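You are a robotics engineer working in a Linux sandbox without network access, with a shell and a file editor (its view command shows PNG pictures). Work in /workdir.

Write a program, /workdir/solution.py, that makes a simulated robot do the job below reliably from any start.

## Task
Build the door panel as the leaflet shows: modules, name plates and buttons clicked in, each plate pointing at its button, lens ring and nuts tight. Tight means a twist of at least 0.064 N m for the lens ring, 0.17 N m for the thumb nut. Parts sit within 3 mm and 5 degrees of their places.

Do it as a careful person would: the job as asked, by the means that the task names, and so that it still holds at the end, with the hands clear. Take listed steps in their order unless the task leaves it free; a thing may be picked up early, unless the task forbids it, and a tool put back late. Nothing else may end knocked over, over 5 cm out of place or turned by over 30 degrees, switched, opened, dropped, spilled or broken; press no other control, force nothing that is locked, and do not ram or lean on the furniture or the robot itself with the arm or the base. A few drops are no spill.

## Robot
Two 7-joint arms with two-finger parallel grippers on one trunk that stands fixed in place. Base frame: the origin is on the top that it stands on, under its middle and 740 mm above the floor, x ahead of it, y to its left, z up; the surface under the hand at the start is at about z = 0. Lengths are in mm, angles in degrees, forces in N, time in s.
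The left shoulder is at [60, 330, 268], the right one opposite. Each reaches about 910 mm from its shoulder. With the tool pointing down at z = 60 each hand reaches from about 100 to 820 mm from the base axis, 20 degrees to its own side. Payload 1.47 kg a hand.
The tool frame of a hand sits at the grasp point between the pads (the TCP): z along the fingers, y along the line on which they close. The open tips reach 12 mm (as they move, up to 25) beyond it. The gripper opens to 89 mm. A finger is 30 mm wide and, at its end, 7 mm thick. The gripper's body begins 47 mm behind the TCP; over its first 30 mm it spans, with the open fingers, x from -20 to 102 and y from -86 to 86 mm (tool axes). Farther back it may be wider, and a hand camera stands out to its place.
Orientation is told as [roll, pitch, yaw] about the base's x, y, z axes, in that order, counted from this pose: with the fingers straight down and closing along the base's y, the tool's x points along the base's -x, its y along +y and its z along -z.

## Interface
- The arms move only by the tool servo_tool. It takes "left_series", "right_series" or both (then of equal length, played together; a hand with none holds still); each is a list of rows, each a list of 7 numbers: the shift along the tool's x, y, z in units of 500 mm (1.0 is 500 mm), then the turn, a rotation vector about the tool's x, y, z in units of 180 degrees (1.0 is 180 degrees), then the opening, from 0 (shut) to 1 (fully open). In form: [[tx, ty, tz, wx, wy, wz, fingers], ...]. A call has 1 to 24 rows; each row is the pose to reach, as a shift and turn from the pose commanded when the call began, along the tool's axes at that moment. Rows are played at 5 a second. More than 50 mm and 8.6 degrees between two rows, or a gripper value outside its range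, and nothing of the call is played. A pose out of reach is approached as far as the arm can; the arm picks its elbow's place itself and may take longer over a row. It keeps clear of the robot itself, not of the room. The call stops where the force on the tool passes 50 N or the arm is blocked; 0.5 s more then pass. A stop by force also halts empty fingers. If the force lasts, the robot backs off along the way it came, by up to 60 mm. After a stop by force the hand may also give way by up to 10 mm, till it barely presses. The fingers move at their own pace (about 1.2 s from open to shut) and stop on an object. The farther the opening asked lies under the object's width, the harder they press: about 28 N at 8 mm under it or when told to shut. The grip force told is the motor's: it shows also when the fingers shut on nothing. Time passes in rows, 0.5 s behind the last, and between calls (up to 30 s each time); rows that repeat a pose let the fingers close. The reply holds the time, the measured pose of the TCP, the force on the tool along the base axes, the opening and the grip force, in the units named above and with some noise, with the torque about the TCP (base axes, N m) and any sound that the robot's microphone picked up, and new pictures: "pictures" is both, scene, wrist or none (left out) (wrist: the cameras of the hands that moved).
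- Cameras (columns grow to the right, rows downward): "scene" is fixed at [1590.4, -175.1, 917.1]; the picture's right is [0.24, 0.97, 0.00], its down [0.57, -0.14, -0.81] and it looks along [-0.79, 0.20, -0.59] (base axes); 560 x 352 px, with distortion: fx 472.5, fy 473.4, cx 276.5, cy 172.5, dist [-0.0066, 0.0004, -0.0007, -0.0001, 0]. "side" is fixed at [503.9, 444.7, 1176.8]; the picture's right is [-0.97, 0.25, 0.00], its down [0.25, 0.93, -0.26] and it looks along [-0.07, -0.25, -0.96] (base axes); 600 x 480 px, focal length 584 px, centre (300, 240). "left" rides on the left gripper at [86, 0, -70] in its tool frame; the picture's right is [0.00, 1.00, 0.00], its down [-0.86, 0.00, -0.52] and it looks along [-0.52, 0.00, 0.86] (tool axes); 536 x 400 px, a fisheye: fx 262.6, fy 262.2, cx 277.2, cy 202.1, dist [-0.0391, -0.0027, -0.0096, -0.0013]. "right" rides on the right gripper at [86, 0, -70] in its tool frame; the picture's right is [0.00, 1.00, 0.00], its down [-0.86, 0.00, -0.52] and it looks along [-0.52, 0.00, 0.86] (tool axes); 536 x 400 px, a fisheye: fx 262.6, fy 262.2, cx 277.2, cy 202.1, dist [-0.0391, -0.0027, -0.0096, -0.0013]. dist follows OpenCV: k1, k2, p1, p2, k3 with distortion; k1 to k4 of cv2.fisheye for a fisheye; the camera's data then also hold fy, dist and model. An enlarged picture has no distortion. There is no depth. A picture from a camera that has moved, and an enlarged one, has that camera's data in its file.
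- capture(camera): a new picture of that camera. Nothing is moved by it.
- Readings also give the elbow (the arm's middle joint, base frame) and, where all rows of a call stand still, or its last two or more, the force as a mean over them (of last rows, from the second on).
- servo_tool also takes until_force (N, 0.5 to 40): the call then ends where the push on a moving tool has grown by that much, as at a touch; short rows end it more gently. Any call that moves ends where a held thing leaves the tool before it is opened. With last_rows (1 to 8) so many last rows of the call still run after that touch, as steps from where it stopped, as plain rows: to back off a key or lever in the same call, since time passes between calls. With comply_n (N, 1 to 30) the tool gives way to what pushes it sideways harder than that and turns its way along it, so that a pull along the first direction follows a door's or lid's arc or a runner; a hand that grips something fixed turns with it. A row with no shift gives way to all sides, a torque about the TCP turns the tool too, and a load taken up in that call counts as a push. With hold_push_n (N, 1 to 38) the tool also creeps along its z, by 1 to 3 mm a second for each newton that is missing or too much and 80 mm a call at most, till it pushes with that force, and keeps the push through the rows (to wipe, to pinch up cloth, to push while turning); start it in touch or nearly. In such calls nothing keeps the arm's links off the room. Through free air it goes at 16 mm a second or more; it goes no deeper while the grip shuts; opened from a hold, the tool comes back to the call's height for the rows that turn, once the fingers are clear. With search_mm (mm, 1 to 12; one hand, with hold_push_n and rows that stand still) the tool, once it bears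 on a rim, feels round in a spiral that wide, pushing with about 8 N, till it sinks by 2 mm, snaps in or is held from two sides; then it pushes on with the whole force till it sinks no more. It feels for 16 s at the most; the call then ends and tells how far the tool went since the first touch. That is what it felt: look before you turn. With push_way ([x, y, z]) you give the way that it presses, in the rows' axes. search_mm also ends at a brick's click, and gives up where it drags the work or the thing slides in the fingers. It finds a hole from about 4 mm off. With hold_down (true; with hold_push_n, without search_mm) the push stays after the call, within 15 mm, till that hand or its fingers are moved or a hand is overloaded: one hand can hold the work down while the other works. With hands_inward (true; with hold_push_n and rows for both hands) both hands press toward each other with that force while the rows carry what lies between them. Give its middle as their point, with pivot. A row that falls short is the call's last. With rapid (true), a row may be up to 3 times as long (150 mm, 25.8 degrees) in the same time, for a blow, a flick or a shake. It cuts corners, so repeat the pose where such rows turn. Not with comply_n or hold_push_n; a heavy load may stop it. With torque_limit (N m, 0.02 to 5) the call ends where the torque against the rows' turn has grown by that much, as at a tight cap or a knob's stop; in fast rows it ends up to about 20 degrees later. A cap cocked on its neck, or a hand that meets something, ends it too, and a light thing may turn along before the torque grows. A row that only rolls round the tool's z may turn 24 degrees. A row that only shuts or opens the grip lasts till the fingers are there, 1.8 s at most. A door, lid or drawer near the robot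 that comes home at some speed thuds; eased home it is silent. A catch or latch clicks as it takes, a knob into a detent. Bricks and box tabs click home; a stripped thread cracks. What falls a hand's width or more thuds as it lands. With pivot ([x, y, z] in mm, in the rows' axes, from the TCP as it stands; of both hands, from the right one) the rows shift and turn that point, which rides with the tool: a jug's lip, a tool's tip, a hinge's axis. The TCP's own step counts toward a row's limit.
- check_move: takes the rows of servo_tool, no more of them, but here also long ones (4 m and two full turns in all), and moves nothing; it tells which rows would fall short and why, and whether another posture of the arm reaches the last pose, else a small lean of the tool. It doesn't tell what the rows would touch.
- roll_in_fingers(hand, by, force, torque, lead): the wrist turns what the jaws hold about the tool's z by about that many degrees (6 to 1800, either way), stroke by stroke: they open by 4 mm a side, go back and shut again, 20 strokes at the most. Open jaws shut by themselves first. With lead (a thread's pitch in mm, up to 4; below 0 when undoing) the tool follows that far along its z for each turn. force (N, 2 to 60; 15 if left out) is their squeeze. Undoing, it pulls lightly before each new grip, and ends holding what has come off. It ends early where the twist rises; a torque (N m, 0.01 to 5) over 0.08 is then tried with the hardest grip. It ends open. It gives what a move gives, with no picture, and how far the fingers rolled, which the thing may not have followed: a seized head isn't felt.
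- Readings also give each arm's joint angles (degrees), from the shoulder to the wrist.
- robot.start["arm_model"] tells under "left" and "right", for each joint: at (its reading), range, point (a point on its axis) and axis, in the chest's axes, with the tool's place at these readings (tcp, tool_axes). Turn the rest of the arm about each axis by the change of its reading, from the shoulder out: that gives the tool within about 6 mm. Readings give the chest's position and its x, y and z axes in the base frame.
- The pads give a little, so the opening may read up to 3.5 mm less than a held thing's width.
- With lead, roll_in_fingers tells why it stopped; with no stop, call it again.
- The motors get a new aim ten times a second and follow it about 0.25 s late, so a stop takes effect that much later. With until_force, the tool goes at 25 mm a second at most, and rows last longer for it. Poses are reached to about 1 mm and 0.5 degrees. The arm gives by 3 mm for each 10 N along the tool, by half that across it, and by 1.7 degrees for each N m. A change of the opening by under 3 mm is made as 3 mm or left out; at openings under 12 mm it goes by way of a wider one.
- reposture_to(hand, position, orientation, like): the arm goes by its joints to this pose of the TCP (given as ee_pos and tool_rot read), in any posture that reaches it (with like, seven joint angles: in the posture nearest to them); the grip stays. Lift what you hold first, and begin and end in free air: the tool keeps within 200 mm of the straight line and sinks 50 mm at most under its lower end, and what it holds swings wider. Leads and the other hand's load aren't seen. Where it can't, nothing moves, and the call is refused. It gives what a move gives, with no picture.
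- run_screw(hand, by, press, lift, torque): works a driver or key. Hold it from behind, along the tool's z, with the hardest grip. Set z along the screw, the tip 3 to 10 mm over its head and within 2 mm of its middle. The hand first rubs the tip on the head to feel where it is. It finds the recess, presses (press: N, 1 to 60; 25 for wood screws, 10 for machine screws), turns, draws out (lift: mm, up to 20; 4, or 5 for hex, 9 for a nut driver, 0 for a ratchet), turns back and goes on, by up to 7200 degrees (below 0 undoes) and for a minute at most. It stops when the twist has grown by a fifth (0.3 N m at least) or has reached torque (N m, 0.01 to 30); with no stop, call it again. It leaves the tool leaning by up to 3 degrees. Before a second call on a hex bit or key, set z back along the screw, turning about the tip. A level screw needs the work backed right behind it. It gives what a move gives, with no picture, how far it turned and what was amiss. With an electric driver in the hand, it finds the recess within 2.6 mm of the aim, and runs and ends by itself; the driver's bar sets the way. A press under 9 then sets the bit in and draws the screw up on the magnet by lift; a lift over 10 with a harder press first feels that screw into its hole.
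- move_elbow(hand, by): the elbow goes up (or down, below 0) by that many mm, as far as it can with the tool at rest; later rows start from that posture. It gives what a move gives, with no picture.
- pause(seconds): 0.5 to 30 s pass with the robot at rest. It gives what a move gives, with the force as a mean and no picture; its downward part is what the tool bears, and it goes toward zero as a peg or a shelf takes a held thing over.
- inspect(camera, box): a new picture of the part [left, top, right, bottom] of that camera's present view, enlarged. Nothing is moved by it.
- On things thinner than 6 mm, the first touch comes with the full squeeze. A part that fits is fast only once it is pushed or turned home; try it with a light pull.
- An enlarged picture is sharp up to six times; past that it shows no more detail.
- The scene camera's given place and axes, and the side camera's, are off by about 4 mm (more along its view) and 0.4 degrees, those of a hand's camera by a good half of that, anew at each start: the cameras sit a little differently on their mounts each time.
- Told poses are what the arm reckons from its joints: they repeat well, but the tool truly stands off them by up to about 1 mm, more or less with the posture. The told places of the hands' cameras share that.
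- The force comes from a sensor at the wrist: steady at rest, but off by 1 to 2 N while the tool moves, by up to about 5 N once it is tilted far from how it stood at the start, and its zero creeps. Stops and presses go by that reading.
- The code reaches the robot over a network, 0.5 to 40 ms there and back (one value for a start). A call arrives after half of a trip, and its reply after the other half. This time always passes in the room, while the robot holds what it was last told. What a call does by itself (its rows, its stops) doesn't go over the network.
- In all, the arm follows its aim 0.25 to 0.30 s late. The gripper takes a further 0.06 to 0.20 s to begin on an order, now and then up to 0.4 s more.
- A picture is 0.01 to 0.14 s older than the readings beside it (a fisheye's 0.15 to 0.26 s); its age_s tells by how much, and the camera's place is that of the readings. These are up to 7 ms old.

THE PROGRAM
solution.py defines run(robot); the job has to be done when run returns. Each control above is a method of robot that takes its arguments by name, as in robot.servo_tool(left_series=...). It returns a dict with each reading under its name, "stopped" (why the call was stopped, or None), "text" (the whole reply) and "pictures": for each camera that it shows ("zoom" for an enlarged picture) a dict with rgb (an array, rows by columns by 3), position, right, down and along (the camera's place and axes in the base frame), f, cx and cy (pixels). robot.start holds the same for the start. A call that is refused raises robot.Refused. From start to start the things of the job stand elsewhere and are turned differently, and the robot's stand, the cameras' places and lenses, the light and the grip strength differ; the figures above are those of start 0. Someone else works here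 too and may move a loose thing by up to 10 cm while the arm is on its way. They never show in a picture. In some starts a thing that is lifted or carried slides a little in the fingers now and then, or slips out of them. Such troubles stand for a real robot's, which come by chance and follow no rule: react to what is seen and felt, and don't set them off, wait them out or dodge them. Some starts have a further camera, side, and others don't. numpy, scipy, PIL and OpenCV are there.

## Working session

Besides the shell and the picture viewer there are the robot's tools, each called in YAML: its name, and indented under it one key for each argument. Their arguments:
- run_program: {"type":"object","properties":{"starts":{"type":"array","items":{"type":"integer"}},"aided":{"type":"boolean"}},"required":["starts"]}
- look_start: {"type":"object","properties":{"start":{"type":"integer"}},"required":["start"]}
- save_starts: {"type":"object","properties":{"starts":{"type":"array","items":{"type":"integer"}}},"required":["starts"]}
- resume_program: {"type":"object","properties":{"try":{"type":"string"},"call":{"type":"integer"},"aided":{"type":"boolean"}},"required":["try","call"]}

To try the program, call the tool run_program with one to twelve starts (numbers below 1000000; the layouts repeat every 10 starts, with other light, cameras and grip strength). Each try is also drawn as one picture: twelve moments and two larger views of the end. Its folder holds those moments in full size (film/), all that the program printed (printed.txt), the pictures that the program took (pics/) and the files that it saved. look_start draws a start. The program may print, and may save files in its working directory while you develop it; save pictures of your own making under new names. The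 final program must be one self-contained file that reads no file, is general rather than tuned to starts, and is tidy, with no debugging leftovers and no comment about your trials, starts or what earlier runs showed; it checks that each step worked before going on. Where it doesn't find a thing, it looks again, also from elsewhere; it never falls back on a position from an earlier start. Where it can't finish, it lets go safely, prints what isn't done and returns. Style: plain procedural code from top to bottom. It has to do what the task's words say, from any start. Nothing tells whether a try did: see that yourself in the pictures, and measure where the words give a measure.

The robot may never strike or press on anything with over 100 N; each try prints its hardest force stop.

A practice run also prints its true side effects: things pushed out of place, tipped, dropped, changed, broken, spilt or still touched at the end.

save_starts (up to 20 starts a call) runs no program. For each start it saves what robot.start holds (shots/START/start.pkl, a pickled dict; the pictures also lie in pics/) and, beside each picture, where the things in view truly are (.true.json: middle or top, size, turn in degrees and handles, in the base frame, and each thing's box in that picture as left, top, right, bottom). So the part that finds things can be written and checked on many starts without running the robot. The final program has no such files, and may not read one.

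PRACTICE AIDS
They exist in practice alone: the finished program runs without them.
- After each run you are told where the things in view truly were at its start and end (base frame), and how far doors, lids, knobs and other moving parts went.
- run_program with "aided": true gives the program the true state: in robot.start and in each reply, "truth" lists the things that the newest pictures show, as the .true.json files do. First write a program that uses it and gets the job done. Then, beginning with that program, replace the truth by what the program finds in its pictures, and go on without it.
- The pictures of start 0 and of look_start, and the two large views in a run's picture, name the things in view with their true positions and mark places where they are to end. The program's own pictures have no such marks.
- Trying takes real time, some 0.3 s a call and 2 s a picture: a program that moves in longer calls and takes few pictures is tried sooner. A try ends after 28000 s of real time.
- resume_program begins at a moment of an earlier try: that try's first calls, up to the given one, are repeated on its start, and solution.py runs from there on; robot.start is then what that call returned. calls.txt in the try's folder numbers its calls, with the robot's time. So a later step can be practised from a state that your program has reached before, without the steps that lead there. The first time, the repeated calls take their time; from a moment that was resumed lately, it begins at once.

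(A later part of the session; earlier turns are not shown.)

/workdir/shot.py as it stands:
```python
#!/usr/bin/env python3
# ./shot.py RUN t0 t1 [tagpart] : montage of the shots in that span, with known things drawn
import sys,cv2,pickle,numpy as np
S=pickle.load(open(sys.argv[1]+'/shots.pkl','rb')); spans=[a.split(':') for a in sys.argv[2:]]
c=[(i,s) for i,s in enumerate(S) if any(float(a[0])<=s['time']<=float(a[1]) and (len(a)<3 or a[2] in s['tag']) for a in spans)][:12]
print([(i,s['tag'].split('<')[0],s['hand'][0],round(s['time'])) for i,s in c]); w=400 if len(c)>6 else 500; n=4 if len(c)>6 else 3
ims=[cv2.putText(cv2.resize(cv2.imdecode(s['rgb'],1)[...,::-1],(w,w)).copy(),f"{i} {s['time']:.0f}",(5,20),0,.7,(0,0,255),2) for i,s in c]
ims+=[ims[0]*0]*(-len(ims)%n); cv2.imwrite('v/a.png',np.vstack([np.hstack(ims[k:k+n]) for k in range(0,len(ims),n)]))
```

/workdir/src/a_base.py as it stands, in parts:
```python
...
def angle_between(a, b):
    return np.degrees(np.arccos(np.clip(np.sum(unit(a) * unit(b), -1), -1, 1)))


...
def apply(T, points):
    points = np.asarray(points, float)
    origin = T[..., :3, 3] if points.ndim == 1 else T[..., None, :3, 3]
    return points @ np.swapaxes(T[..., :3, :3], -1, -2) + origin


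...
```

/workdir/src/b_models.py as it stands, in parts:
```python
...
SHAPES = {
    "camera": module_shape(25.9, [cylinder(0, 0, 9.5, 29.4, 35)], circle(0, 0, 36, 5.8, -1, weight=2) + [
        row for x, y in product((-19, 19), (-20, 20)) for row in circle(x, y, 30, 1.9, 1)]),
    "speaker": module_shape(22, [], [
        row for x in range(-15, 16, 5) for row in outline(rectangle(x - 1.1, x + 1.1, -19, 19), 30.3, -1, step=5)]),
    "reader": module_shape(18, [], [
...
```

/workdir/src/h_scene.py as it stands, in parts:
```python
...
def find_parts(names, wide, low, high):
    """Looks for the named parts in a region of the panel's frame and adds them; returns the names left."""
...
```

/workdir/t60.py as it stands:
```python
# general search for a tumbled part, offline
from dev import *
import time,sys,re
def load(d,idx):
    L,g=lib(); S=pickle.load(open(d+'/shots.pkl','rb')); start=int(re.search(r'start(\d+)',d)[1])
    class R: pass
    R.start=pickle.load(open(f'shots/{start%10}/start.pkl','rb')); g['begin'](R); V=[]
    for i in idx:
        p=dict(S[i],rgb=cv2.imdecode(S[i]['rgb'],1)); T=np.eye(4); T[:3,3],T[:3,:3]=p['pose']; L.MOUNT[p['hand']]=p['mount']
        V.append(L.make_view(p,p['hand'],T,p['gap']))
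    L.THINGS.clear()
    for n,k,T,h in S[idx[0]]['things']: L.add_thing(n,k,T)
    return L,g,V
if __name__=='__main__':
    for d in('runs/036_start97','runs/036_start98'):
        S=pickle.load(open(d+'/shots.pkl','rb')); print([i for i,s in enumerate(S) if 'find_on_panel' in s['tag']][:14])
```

```bash
cd /workdir && cat > t71.py <<'E'
import pickle,sys,numpy as np
S=pickle.load(open(sys.argv[1]+'/shots.pkl','rb')); key=sys.argv[2]
last={}
for i,s in enumerate(S):
    t=s.get('truth')
    if not t: continue
    items=t if isinstance(t,list) else [x for v in t.values() for x in (v if isinstance(v,list) else [v])]
    for x in items:
        n=x.get('name','') if isinstance(x,dict) else ''
        if key in n:
            p=np.array(x.get('middle',x.get('top',[0,0,0])))
            if n not in last or np.abs(p-last[n]).max()>1.5: print(i,round(s['time']),s['tag'][:40],n,p,x.get('turn'))
            last[n]=p
E
python3 - <<'E'
import pickle
S=pickle.load(open('/workdir/runs/038_start126/shots.pkl','rb'))
t=S[50]['truth']; print(type(t)); print(str(t)[:600])
E
```

```text
<class 'list'>
[{'name': 'side rail', 'centre': [333.0, 146.0, 23.0], 'size': [254.0, 14.0, 30.0], 'yaw': 138.0, 'tilt': 0, 'foot_top_z': [8.0, 38.0]}, {'name': 'end block', 'centre': [350.0, 321.0, 10.0], 'size': [41.0, 84.0, 20.0], 'yaw': -137.0, 'tilt': 0, 'foot_top_z': [0.0, 20.0]}, {'name': 'side rail', 'centre': [641.0, -44.0, 23.0], 'size': [254.0, 14.0, 30.0], 'yaw': -76.0, 'tilt': 0, 'foot_top_z': [8.0, 38.0]}, {'name': 'end block', 'centre': [500.0, 155.0, 13.0], 'size': [41.0, 84.0, 20.0], 'yaw': -146.0, 'tilt': 16, 'foot_top_z': [-3.0, 28.0]}, {'name': 'camera module', 'centre': [458.0, -393.0, 1
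```

```bash
cd /workdir && cat > t71.py <<'E'
import pickle,sys,numpy as np
S=pickle.load(open(sys.argv[1]+'/shots.pkl','rb')); key=sys.argv[2]
last=None
for i,s in enumerate(S):
    t=s.get('truth')
    if not t: continue
    cur=sorted((tuple(int(c) for c in x['centre']),x['tilt']) for x in t if key in x['name'])
    new=[c for c in cur if last is None or not any(np.abs(np.array(c[0])-l[0]).max()<2 for l in last)]
    if new: print(i,round(s['time']),s['tag'][:40],new)
    last=(last or [])+new
E
python3 t71.py runs/038_start126 button | head -40
```

```text
0 16 overview<<genexpr><overviews [((180, 208, 16), 0), ((240, 149, 16), 0), ((283, 106, 16), 0)]
101 863 measure<set_in<set_in [((385, -55, 74), 0)]
103 880 seat_view<check_seat<press [((385, -56, 47), 0)]
105 924 overview<<genexpr><overviews [((323, -194, 8), 92)]
136 1127 measure<set_in<set_in [((360, -32, 74), 0)]
138 1146 seat_view<check_seat<press [((361, -32, 47), 0)]
140 1205 measure<put_down<fetch [((400, 188, 78), 29)]
141 1215 overview<<genexpr><overviews [((398, 184, 16), 0)]
149 1261 measure<set_in<set_in [((338, -6, 75), 0)]
151 1282 seat_view<check_seat<press [((336, -8, 47), 0)]
```

```bash
cd /workdir && for d in runs/03[3-7]_*; do echo $d $(grep -c "left the tool\|slipped" $d/printed.txt) $(grep "^end " $d/printed.txt) $(grep "Giving" $d/printed.txt | cut -c1-80); done
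```

```text
runs/033_start5 0 end 97.4 real 74 done 0 Giving up: stop. Not in place: camera, speaker, reader, ring, white plate, yello
runs/034_start5 0 end 160.4 real 166 done 0 Giving up: stop here. Not in place: camera, speaker, reader, ring, white plate,
runs/034_start8 0 end 151.5 real 158 done 0 Giving up: stop here. Not in place: camera, speaker, reader, ring, white plate,
runs/035_start82 0 end 1565.5 real 2087 done 16
runs/035_start83 2 end 1578.7 real 2037 done 16
runs/035_start84 0 end 1293.1 real 1722 done 16
runs/035_start85 0 end 235.5 real 257 done 0 Giving up: the leaflet is not where it should be. Parts not in place: camera, sp
runs/035_start88 0 end 1598.9 real 1946 done 16
runs/036_start105 0 end 1570.0 real 2448 done 16
runs/036_start90 0 end 1420.4 real 2278 done 16
runs/036_start91 0 end 1481.5 real 2337 done 16
runs/036_start95 0 end 1556.9 real 2294 done 16
runs/036_start96 0 end 1376.8 real 2081 done 16
runs/036_start97 1 end 1251.8 real 1536 done 2 Giving up: the reader is not in sight. Parts not in place: reader, ring, white p
runs/036_start98 1 end 2500.8 real 3166 done 13 Giving up: the block is not in sight. Parts not in place: block, nut, nut
runs/036_start99 0 end 827.1 real 1353 done 4 Giving up: the white plate did not click in. Parts not in place: white plate, ye
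runs/037_start110 3 end 2385.0 real 3008 done 14 Giving up: no hand can take the nut. Parts not in place: nut, nut
runs/037_start111 0 end 2848.7 real 3458 done 11 Giving up: no hand can take the rail. Parts not in place: rail, block, block, nu
runs/037_start112 3 end 2028.9 real 2423 done 9 Giving up: no hand can take the button. Parts not in place: button, rail, rail,
runs/037_start113 1 end 757.3 real 1287 done 4 Giving up: no hand can take the white plate. Parts not in place: white plate, ye
runs/037_start114 1 end 2093.0 real 2897 done 16
runs/037_start116 0 end 3378.6 real 7064 done 11 Giving up: the rail is not in sight. Parts not in place: rail, block, block, nut
runs/037_start117 1 end 1218.2 real 1759 done 8 Giving up: no hand can take the button. Parts not in place: button, button, rail
runs/037_start119 0 end 1873.3 real 2592 done 16
```

```bash
cd /workdir && ./shot.py runs/038_start126 920:1000:overview
```

```text
[(105, 'overview', 'l', 924), (106, 'overview', 'r', 933), (107, 'overview', 'r', 935), (108, 'overview', 'l', 944), (109, 'overview', 'l', 946), (110, 'overview', 'l', 948), (111, 'overview', 'l', 952), (112, 'overview', 'l', 954), (113, 'overview', 'l', 956), (114, 'overview', 'l', 958), (115, 'overview', 'r', 970), (116, 'overview', 'r', 972)]
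```

View /workdir/v/a.png

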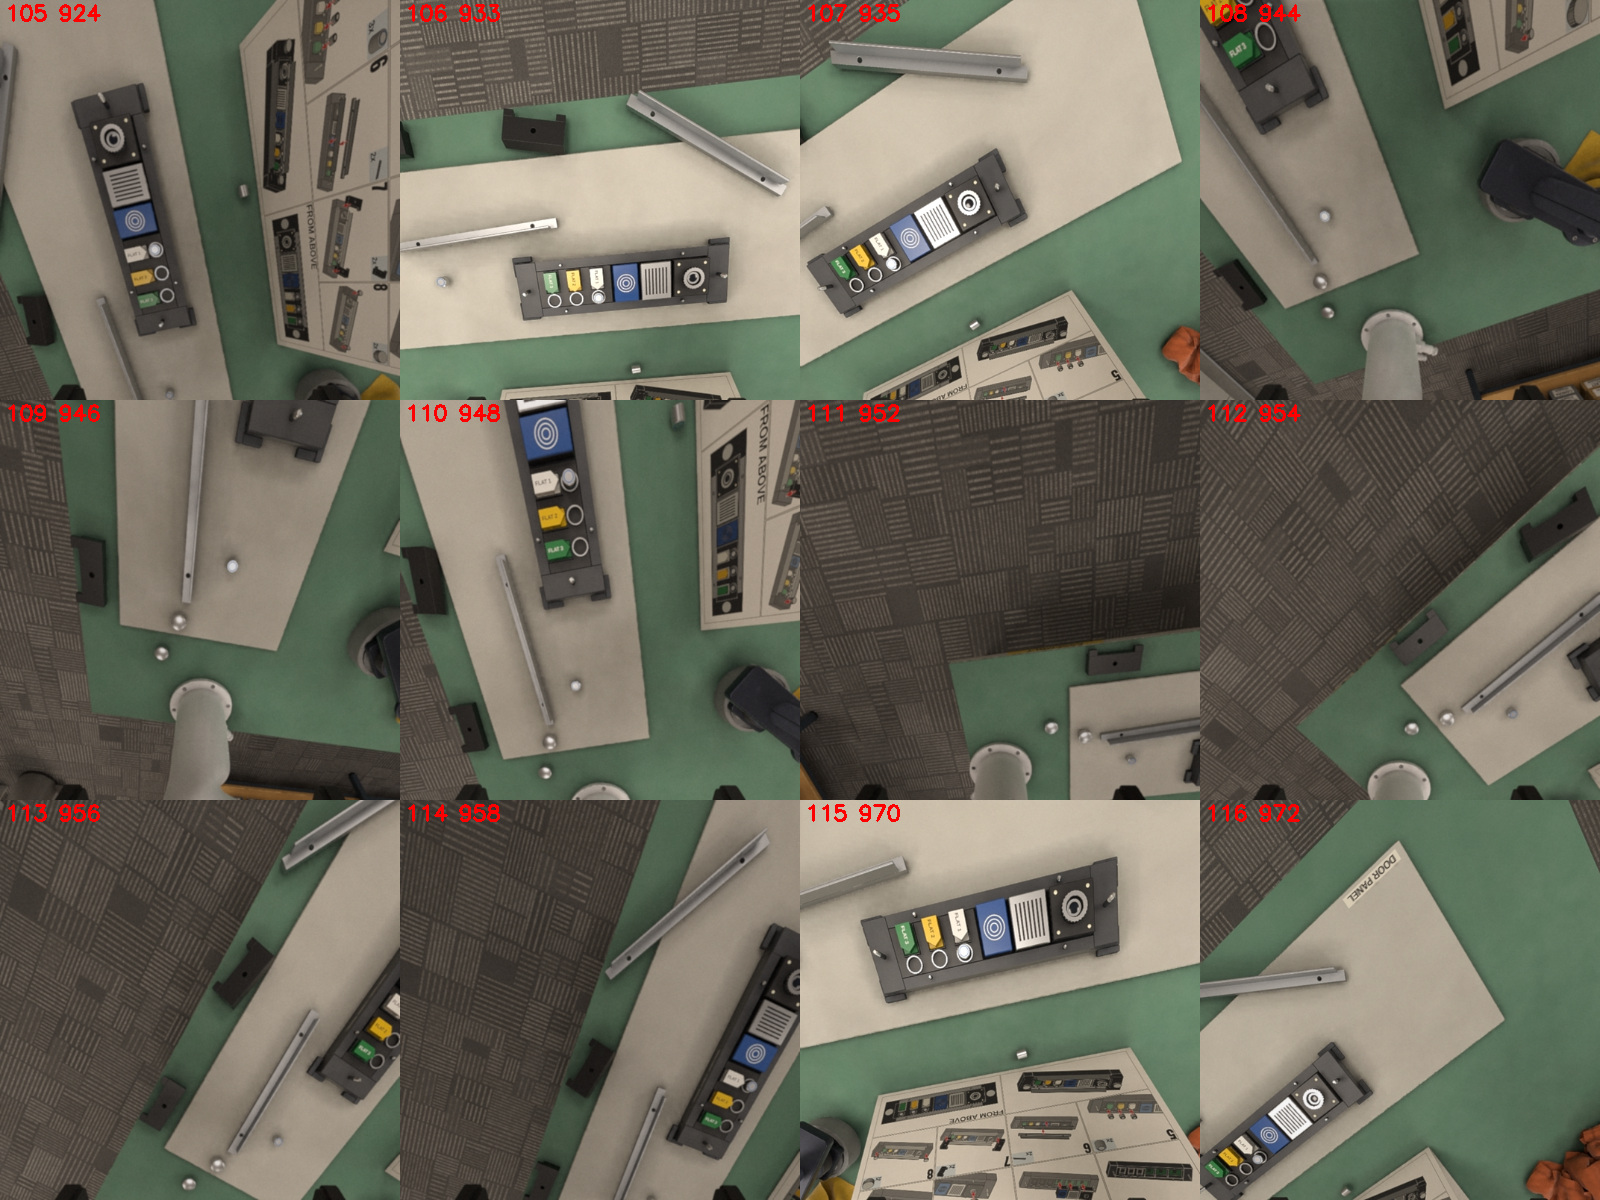

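```bash
cd /workdir && cat src/g_look.py src/g_find.py
```

```text
# ---------------------------------------------------------------- looking

TALL = ("leaflet", "trunk", "column")
SIGHT = unit(vec(-0.23, 0, 1))
SURVEY = [*product(["left"], ((230, 450), (310, 320), (400, 210), (500, 100), (330, -60), (220, 50), (90, 130), (140, 230))),
          *product(["right"], ((440, 20), (610, -10), (720, -130), (800, -250), (670, -400), (560, -290), (450, -170),
                               (290, -190)))]
TABLE = vec(-590, -245), vec(590, 300)  # where parts can lie, in the panel's frame
BEARINGS = {"left": (-68, 65), "right": (8, 60)}


def gaze(hand, origin, point, facing):
    """The tool pose that puts the camera at the origin and shows the point clear of the fingers."""
    T = spin(np.asarray(facing) + 180) @ DOWN
    return pose(origin, turn_onto(apply(T, SIGHT), point - origin)) @ T @ pose(-MOUNT[hand][:3, 3])


def overview(hand, spot, height=470):
    """A wide view of a spot on the table from high above, or None if there is no way there."""
    point, shoulder = vec(*spot, 0), ARM[hand]["shoulder"] * (1, 1, 0)
    bearing = np.clip(heading(point - shoulder), *BEARINGS[hand])
    origin = shoulder + apply(spin(bearing), (np.clip(length(point - shoulder), 340, 620), 0, height))
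    if travel(hand, gaze(hand, origin, point, bearing), FULL_GAP):
        return photo(hand, [point], 0.47 * length(point - origin))
    return None


def overviews(stops):
    """Wide views of these spots, each by its hand. Every round of looking is from a little elsewhere."""
    STATE["rounds"] += 1
    aside = apply(spin(137 * STATE["rounds"]), (35, 0, 0))[:2] * (STATE["rounds"] > 1)
    return [view for view in (overview(hand, spot + aside) for hand, spot in stops) if view]


def in_sight(hand, points):
    """Whether the hand's camera has a near and free view of the points from above, as it stands."""
    E = tool(hand) @ MOUNT[hand]
    slopes = apply(inverse(E), points)
    slopes = slopes[:, :2] / np.maximum(slopes[:, 2:], 1)
    free = not any(hidden(thing["form"]["solids"], apply(inverse(thing["pose"]), points),
                          apply(inverse(thing["pose"]), E[:3, 3]), 0).any() for thing in things_of(*TALL))
    return (free and np.all((slopes > (-0.7, -0.05)) & (slopes < 0.7)) and length(points - E[:3, 3]).max() < 340
            and angle_between(E[:3, 3] - points, UP).max() < 42)


def come_to_see(hand, point, far, facing, earlier=(), opening=FULL_GAP):
    """Brings the camera that far from a point, facing about that way, and not where earlier ones stood."""
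    ways = np.array([apply(spin(a) @ pose(turn=(0, slant, 0)), UP) for slant in (14, 28, 42) for a in range(0, 360, 30)])
    ways, turns = np.tile(ways, (12, 1)), np.repeat(np.arange(-180, 180, 30), len(ways))
    origins = point + far * apply(spin(facing), ways)
    poses = gaze(hand, origins, point, facing + turns)
    cost = np.abs(turns) / 50 + angle_between(poses[:, :3, 2], -UP) / 20 + best_posture(hand, poses)[1]
    if len(earlier):
        cost += np.maximum(26 - angle_between(origins[:, None] - point, np.array(earlier) - point).min(1), 0) / 3
    for thing in things_of(*TALL):
        back = inverse(thing["pose"])
        cost += 10 * hidden(thing["form"]["solids"], apply(back, origins), apply(back, point), -10)
    poses = poses[[k for k in np.argsort(cost)[:60] if cost[k] < np.inf]]
    return any(travel(hand, T, opening) for T in poses[hand_room(hand, poses) > 15][:6])


# ---------------------------------------------------------------- searching a plane
# The views are laid onto planes at several heights. Edges that really lie at a height fall
# together there, and a shape is sought by summing them along its own edges.

CELL, LEVEL = 1.5, 4.0
AROUND = np.array(list(product((-1, 0, 1), repeat=3)))


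def cells(low, high):
    xs, ys = np.meshgrid(*(np.arange(a, b, CELL) for a, b in zip(low, high)))
    return np.dstack([xs, ys, 0 * xs])


def shown_cells(view, points, others):
    coarse = points[::6, ::6]
    shown = seen(view, coarse.reshape(-1, 3), others).reshape(coarse.shape[:2])
    shown = np.kron(ndimage.binary_erosion(shown, border_value=1), np.ones((6, 6), int))
    return shown[:points.shape[0], :points.shape[1]]


def edge_maps(views, plane, grid, others=(), fine=1):
    """A function that gives, for a height and one of 8 directions, how well the views show such edges."""
    @lru_cache(maxsize=None)
    def field(level):
        total, count = np.zeros(grid.shape[:2], np.complex64), np.full(grid.shape[:2], 0.4, np.float32)
        points = apply(plane, grid + level * LEVEL * UP)
        for view in views:
            shown = shown_cells(view, points, others)
            for window in ndimage.find_objects(shown):
                pixels = project(view, points[window])
                image = sample(view["colour"], cv2.resize(pixels, None, fx=fine, fy=fine))
                slope = (cv2.Sobel(image, cv2.CV_32F, 1, 0) + 1j * cv2.Sobel(image, cv2.CV_32F, 0, 1)) * fine / 8
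                doubled = np.sum(slope ** 2, 2).reshape(len(pixels), fine, -1, fine).mean((1, 3))
                strength = np.sqrt(np.abs(doubled)) + 1e-3
                total[window] += shown[window] * doubled / strength / (
                    cv2.dilate(strength, np.ones((5, 5))) + 1 + 2 * view["grain"])
                count[window] += shown[window]
        return total / count

    @lru_cache(maxsize=None)
    def layer(level, direction):
        return (-120 * np.real(field(level) * np.exp(-1j * np.pi / 4 * direction))).astype(np.int16)

    return layer


def top_edges(form, T, count):
    """Some of the edge samples that show from above, with rare directions favoured: points, directions."""
    above = apply(inverse(T), T[:3, 3] + 1e5 * UP)
    edges = facing_edges(form["edges"], above, 0.5)
    edges = edges[~hidden(form["solids"], edges[:, :3], above, 0.5)]
    directions = np.round(heading(edges[:, 3:6] @ T[:3, :3].T) / 22.5).astype(int) % 8
    shares = np.cumsum(edges[:, 14] / np.bincount(directions)[directions] ** 0.5)
    chosen = np.searchsorted(shares, (np.arange(count) + 0.5) / count * shares[-1])
    return apply(T, edges[chosen, :3]), directions[chosen].tolist()


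def add_shifted(total, image, shift):
    ends = [[slice(max(0, sign * step), max(0, size + sign * step)) for step, size in zip(shift, total.shape)]
            for sign in (-1, 1)]
    total[tuple(ends[0])] += image[tuple(ends[1])]


def search(form, starts, layer, grid, filled=None):
    """The likeliest places of a shape, each a shift of one of its start poses, with their scores.

    filled tells how likely something lies in each cell: it should under the shape, and not around it.
    """
    best, which = np.full(grid.shape[:2], -9999, np.int16), np.zeros(grid.shape[:2], int)
    filled = None if filled is None else (200 * filled).astype(np.int16)
    for k, T in enumerate(starts):
        points, directions = top_edges(form, T, 80)
        maps = [layer(round(z / LEVEL), direction) for z, direction in zip(points[:, 2], directions)]
        if filled is not None:
            signs = AROUND[(np.abs(AROUND @ T[2, :3]) < 0.6) & AROUND.any(1)][:8]
            probes = [signs * (form["size"] / 2 + margin) for margin in (-4, 12)]
            points = np.r_[points, apply(T, form["middle"] + np.concatenate(probes))]
            maps += [filled] * len(signs) + [-filled // 2] * len(signs)
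        total = np.zeros_like(best)
        for image, shift in zip(maps, np.round(points[:, 1::-1] / CELL).astype(int).tolist()):
            add_shifted(total, image, shift)
        which[total > best] = k
        best = np.maximum(best, total)
    peaks = np.argwhere((best == ndimage.maximum_filter(best, int(form["size"].min() / CELL / 4) | 3)) & (best > 1200))
    peaks = sorted(map(tuple, peaks), key=lambda cell: -best[cell])
    return [(pose(grid[cell]) @ starts[which[cell]], best[cell] / 9600) for cell in peaks[:150]]


def lying(form, up, yaw, height):
    """The shape with this direction up, its middle over the origin and its foot at this height."""
    T = spin(yaw) @ pose(turn=turn_onto(vec(*up), UP))
    return pose(-apply(T, form["middle"]) * (1, 1, 0) + (height - apply(T, form["corners"])[:, 2].min()) * UP) @ T


def period_of(kind, up):
    return PERIOD[kind] if abs(up[2]) == 1 else 360


def ways_to_lie(kind, up, heights):
    form, period = SHAPES[kind], period_of(kind, up)
    count = max(1, round(period * length(form["size"][:2]) / 500))
    return [lying(form, up, period * k / count, height) for k in range(count) for height in heights]


def search_space(form, stacks, points, possible):
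    """The likeliest poses of a shape that lies any way up, with its middle at one of the possible points.

    stacks holds, for each of the 8 directions, the edge maps of all the points' levels.
    """
    longest, count, found = np.argmax(form["size"]), round(0.6 * length(form["size"])), []
    pitches = min(15, 1300 / form["size"][longest]) * np.arange(-4, 5)
    blank = np.where(possible, 0, -9999).astype(np.int16)
    for pitch, roll in np.radians(list(product(pitches, range(0, 360, 15)))):
        up, peaks = np.roll([np.sin(pitch), np.cos(pitch) * np.cos(roll), np.cos(pitch) * np.sin(roll)], longest), []
        for T in spin(np.arange(count) * 360 / count) @ pose(turn=turn_onto(up, UP)) @ pose(-form["middle"]):
            (edges, directions), total = top_edges(form, T, 60), blank.copy()
            for direction, shift in zip(directions, np.round(edges[:, ::-1] / (LEVEL, CELL, CELL)).astype(int).tolist()):
                add_shifted(total, stacks[direction], shift)
            peaks.append((total.max(), pose(points.reshape(-1, 3)[np.argmax(total)]) @ T))
        found += sorted(peaks, key=lambda peak: -peak[0])[:2]
    return [T for _, T in sorted(found, key=lambda peak: -peak[0])[:80]]
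```

```bash
cd /workdir && cat t68.py t69.py; python3 - <<'E'
import pickle
S=pickle.load(open('/workdir/runs/038_start126/shots.pkl','rb'))
for i in range(105,136): print(i,round(S[i]['time']),S[i]['hand'],S[i]['tag'],S[i]['pose'][0].round())
E
```

```text
# initial survey offline from stored views: t68.py RUN...
from t60 import *
np.set_printoptions(suppress=True,linewidth=200)
def survey(d):
    S=pickle.load(open(d+'/shots.pkl','rb')); n=next(i for i,s in enumerate(S) if s['tag'].startswith('confirm'))
    close=[i for i in range(n) if 'find_parts' in S[i]['tag']]; wide=[i for i in range(close[0]) if S[i]['tag'].startswith(('overview','calibrate'))]
    if any('leaflet' in s['tag'] or 'ridge' in s['tag'] for s in S[:n]): wide=wide[-24:]
    for i in wide: S[i]['mount']=S[close[-1]]['mount'] if S[i]['hand']==S[close[-1]]['hand'] else next((S[j]['mount'] for j in close if S[j]['hand']==S[i]['hand']),S[i]['mount'])
    L,g,V=load(d,close+wide)
    for h in L.HANDS: L.MOUNT[h]=next(s['mount'] for s in S[close[0]:] if s['hand']==h)
    C,W=V[:len(close)],V[len(close):]
    def study(spots,views):
        if not views: views+=C
    g['study']=study
    return L,g,C,W,S[n]['things']
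if __name__=='__main__':
  for d in sys.argv[1:]:
    L,g,C,W,things=survey(d); s=int(re.search(r'start(\d+)',d)[1]); got=[L.apply(T,L.SHAPES[k]['middle']) for n,k,T,h in things if k in L.RESTS]
    print(d,[(x['name'],x['centre'],x['tilt'],x['yaw']) for x in layout(s) if min(L.length(np.array(got)-x['centre']))>5])
from t68 import *
for d,name in zip(sys.argv[1::2],sys.argv[2::2]):
    L,g,C,W,things=survey(d); L.THINGS.clear()
    for n,k,T,h in things: L.add_thing(n,k,T)
    def study(spots,views):
        if not views:
            views+=L.sharp_views(spots[0],C)[:3] if len(spots)==1 else []
            if len(spots)==1: print('  study',spots[0].mean(0).round(),np.ptp(spots[0],axis=0).round(),len(views))
    g['study']=study; ft=g['fit_tumbled']
    def fit_tumbled(*a):
        m,T=ft(*a)
        if m: print('    ',round(m,2),L.apply(T,L.SHAPES[name.split()[-1]]['middle']).round(1),L.heading(T[:3,0]).round(),L.angle_between(T[:3,2],L.UP).round())
        return m,T
    g['fit_tumbled']=fit_tumbled; g['note']=lambda *a:0
    t=time.time(); print(d,name); L.find_tumbled(name,W); print('  ',round(time.time()-t),'s',flush=True)
105 924 left overview<<genexpr><overviews [296. -36. 380.]
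106 933 right overview<<genexpr><overviews [389. -61. 383.]
107 935 right overview<<genexpr><overviews [ 387. -230.  384.]
108 944 left overview<<genexpr><overviews [150. 101. 407.]
109 946 left overview<<genexpr><overviews [256. 190. 417.]
110 948 left overview<<genexpr><overviews [214. 114. 384.]
111 952 left overview<<genexpr><overviews [262. 485. 396.]
112 954 left overview<<genexpr><overviews [320. 346. 390.]
113 956 left overview<<genexpr><overviews [354. 255. 380.]
114 958 left overview<<genexpr><overviews [460. 154. 381.]
115 970 right overview<<genexpr><overviews [ 281. -188.  390.]
116 972 right overview<<genexpr><overviews [ 512. -272.  383.]
117 974 right overview<<genexpr><overviews [540. -42. 377.]
118 977 right overview<<genexpr><overviews [ 609. -282.  388.]
119 979 right overview<<genexpr><overviews [ 601. -153.  370.]
120 980 right overview<<genexpr><overviews [ 635. -253.  366.]
121 987 right study<find_parts<find_again [ 739. -254.  116.]
122 990 right study<find_parts<find_again [ 718. -197.  102.]
123 996 right study<find_parts<find_again [630. -93. 143.]
124 999 right study<find_parts<find_again [584. -58. 119.]
125 1002 right study<find_parts<find_again [ 286. -216.  143.]
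126 1004 right study<find_parts<find_again [ 312. -158.  143.]
127 1031 left study<fit_tumbled<find_tumbled [345.  77. 143.]
128 1034 left study<fit_tumbled<find_tumbled [392.  35. 148.]
129 1054 right study<fit_tumbled<find_tumbled [ 470. -173.  184.]
130 1056 right study<fit_tumbled<find_tumbled [ 419. -116.  149.]
131 1058 right study<fit_tumbled<find_tumbled [ 394. -110.  177.]
132 1060 right study<fit_tumbled<find_tumbled [312. -53. 162.]
133 1070 left study<fit_tumbled<find_tumbled [312.  44. 182.]
134 1072 left study<fit_tumbled<find_tumbled [270. -11. 165.]
135 1116 right confirm<take<fetch [241. 150. 126.]
```

```bash
cd /workdir && cat > t72.py <<'E'
from t60 import *
np.set_printoptions(suppress=True,linewidth=200)
L,g,V=load('runs/038_start126',list(range(105,127)))
W,C=V[:16],V[16:]
print([(t['name']) for t in L.THINGS])
def study(spots,views):
    print('study',[s.mean(0).round() for s in spots])
    if not views: views+=C
g['study']=study
bf=g['best_fit']
def best_fit(*a):
    r=bf(*a); print('  ',round(r[0],2),r[1],L.apply(r[2],L.SHAPES[r[1]]['middle']).round(1),L.angle_between(r[2][:3,2],L.UP).round()); return r
g['best_fit']=best_fit; g['note']=lambda *a:print(a[0],a[2])
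print(L.find_parts(['button'],W,*L.TABLE))
E
python3 t72.py 2>&1 | cut -c1-200 | head -70;  ./shot.py runs/038_start126 1000:1005
```

```text
['table', 'trunk', 'left arm', 'right arm', 'leaflet', 'panel', 'mat', 'reader', 'speaker', 'camera', 'block', 'block', 'rail', 'rail', 'ring', 'button', 'button', 'nut', 'green plate', 'yellow plate'
study [array([ 818., -219.,   16.]), array([666., -74.,  16.]), array([ 321., -197.,   16.])]
   0.1 button [ 817.  -219.3   15.5] 0.0
   0.17 button [ 812.3 -212.3   15.4] 0.0
   0.21 button [ 818.5 -217.4   15.3] 180.0
   0.16 button [ 825.3 -224.1    6.9] 180.0
   0.15 button [ 817.9 -217.8   15.8] 90.0
   0.18 button [ 819.1 -216.9   16.5] 90.0
   0.13 button [ 824.6 -224.9   15. ] 90.0
   0.16 button [ 824.5 -225.    14.9] 90.0
   0.22 button [ 818.6 -217.3   15.3] 180.0
   0.18 button [ 819.1 -216.9   16.7] 90.0
   0.19 button [ 812.4 -212.3   15.5] 0.0
   0.16 button [ 824.1 -225.4   15. ] 90.0
   0.17 button [ 824.2 -223.     6.8] 180.0
   0.19 button [ 820.4 -218.2   16.6] 90.0
   0.06 button [664.4 -58.6   7.3] 0.0
   0.03 button [652.6 -45.9  15.2] 0.0
   0.09 button [664.9 -61.    7.2] 180.0
   0.07 button [654.3 -48.8  15.3] 180.0
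   0.07 button [657.8 -54.    8.1] 90.0
   0.01 button [658.3 -53.3   7.9] 90.0
   0.06 button [663.8 -58.7  15.9] 90.0
   0.06 button [663.7 -58.7  15.8] 90.0
   0.1 button [664.8 -60.9   7.2] 180.0
   0.08 button [654.2 -48.8  15.4] 180.0
   0.08 button [657.  -53.1   8.3] 90.0
   0.07 button [663.7 -58.8  15.8] 90.0
   0.07 button [665.6 -58.6   7.4] 0.0
   0.07 button [664.3 -60.1  15.8] 90.0
   0.15 button [ 320.9 -195.6    7.4] 0.0
   0.14 button [ 322.6 -193.5    7.8] 0.0
   0.19 button [ 323.5 -192.2    7.2] 180.0
   0.23 button [ 321.  -195.4    7.1] 180.0
   0.16 button [ 323.2 -192.8    8.1] 90.0
   0.19 button [ 322.4 -193.7    8.6] 90.0
   0.13 button [ 317.5 -198.6    8.1] 90.0
   0.17 button [ 318.6 -197.5    8.3] 90.0
   0.24 button [ 321.7 -194.6    7.5] 180.0
   0.21 button [ 322.7 -193.5    7.1] 180.0
   0.23 button [ 322.5 -193.6    9. ] 90.0
   0.19 button [ 318.7 -197.7    8.4] 90.0
   0.24 button [ 322.1 -193.9    8.4] 90.0
   0.17 button [ 320.8 -195.6    8.3] 0.0
study [array([ 818., -219.,   16.]), array([666., -74.,  16.]), array([ 321., -197.,   16.])]
   0.1 button [ 817.1 -219.2   15.2] 1.0
   0.18 button [ 812.3 -212.3   15.2] 1.0
   0.11 button [ 815.4 -216.4    7.7] 1.0
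   0.17 button [ 802.4 -206.5   15.2] 1.0
   0.06 button [ 826.6 -226.5   15.4] 1.0
   0.15 button [ 817.9 -218.4   15.1] 179.0
   0.16 button [ 825.3 -224.1    7. ] 180.0
   0.23 button [ 812.4 -210.4    6.8] 178.0
   0.17 button [ 820.3 -219.1   14.9] 179.0
   0.26 button [ 805.8 -204.2    7.1] 178.0
   0.15 button [ 817.9 -217.8   15.8] 89.0
   0.23 button [ 819.1 -217.8   15.8] 90.0
   0.18 button [ 819.1 -216.9   16.4] 90.0
   0.23 button [ 819.  -217.8   16. ] 89.0
   0.13 button [ 824.6 -224.9   15. ] 90.0
   0.12 button [ 825.8 -224.6    8.2] 90.0
   0.16 button [ 824.5 -225.    14.9] 90.0
   0.19 button [ 824.3 -224.1   15.1] 90.0
   0.18 button [ 807.8 -205.6    7.4] 90.0
   0.2 button [ 807.5 -206.2   16. ] 89.0
   0.2 button [ 807.5 -205.4   16. ] 91.0
   0.25 button [ 807.1 -205.9   16.4] 89.0
   0.23 button [ 814.1 -213.    16.3] 93.0
   0.22 button [ 814.  -212.7   15.3] 88.0
   0.25 button [ 814.7 -212.5   16.1] 90.0
[(125, 'study', 'r', 1002), (126, 'study', 'r', 1004)]
```

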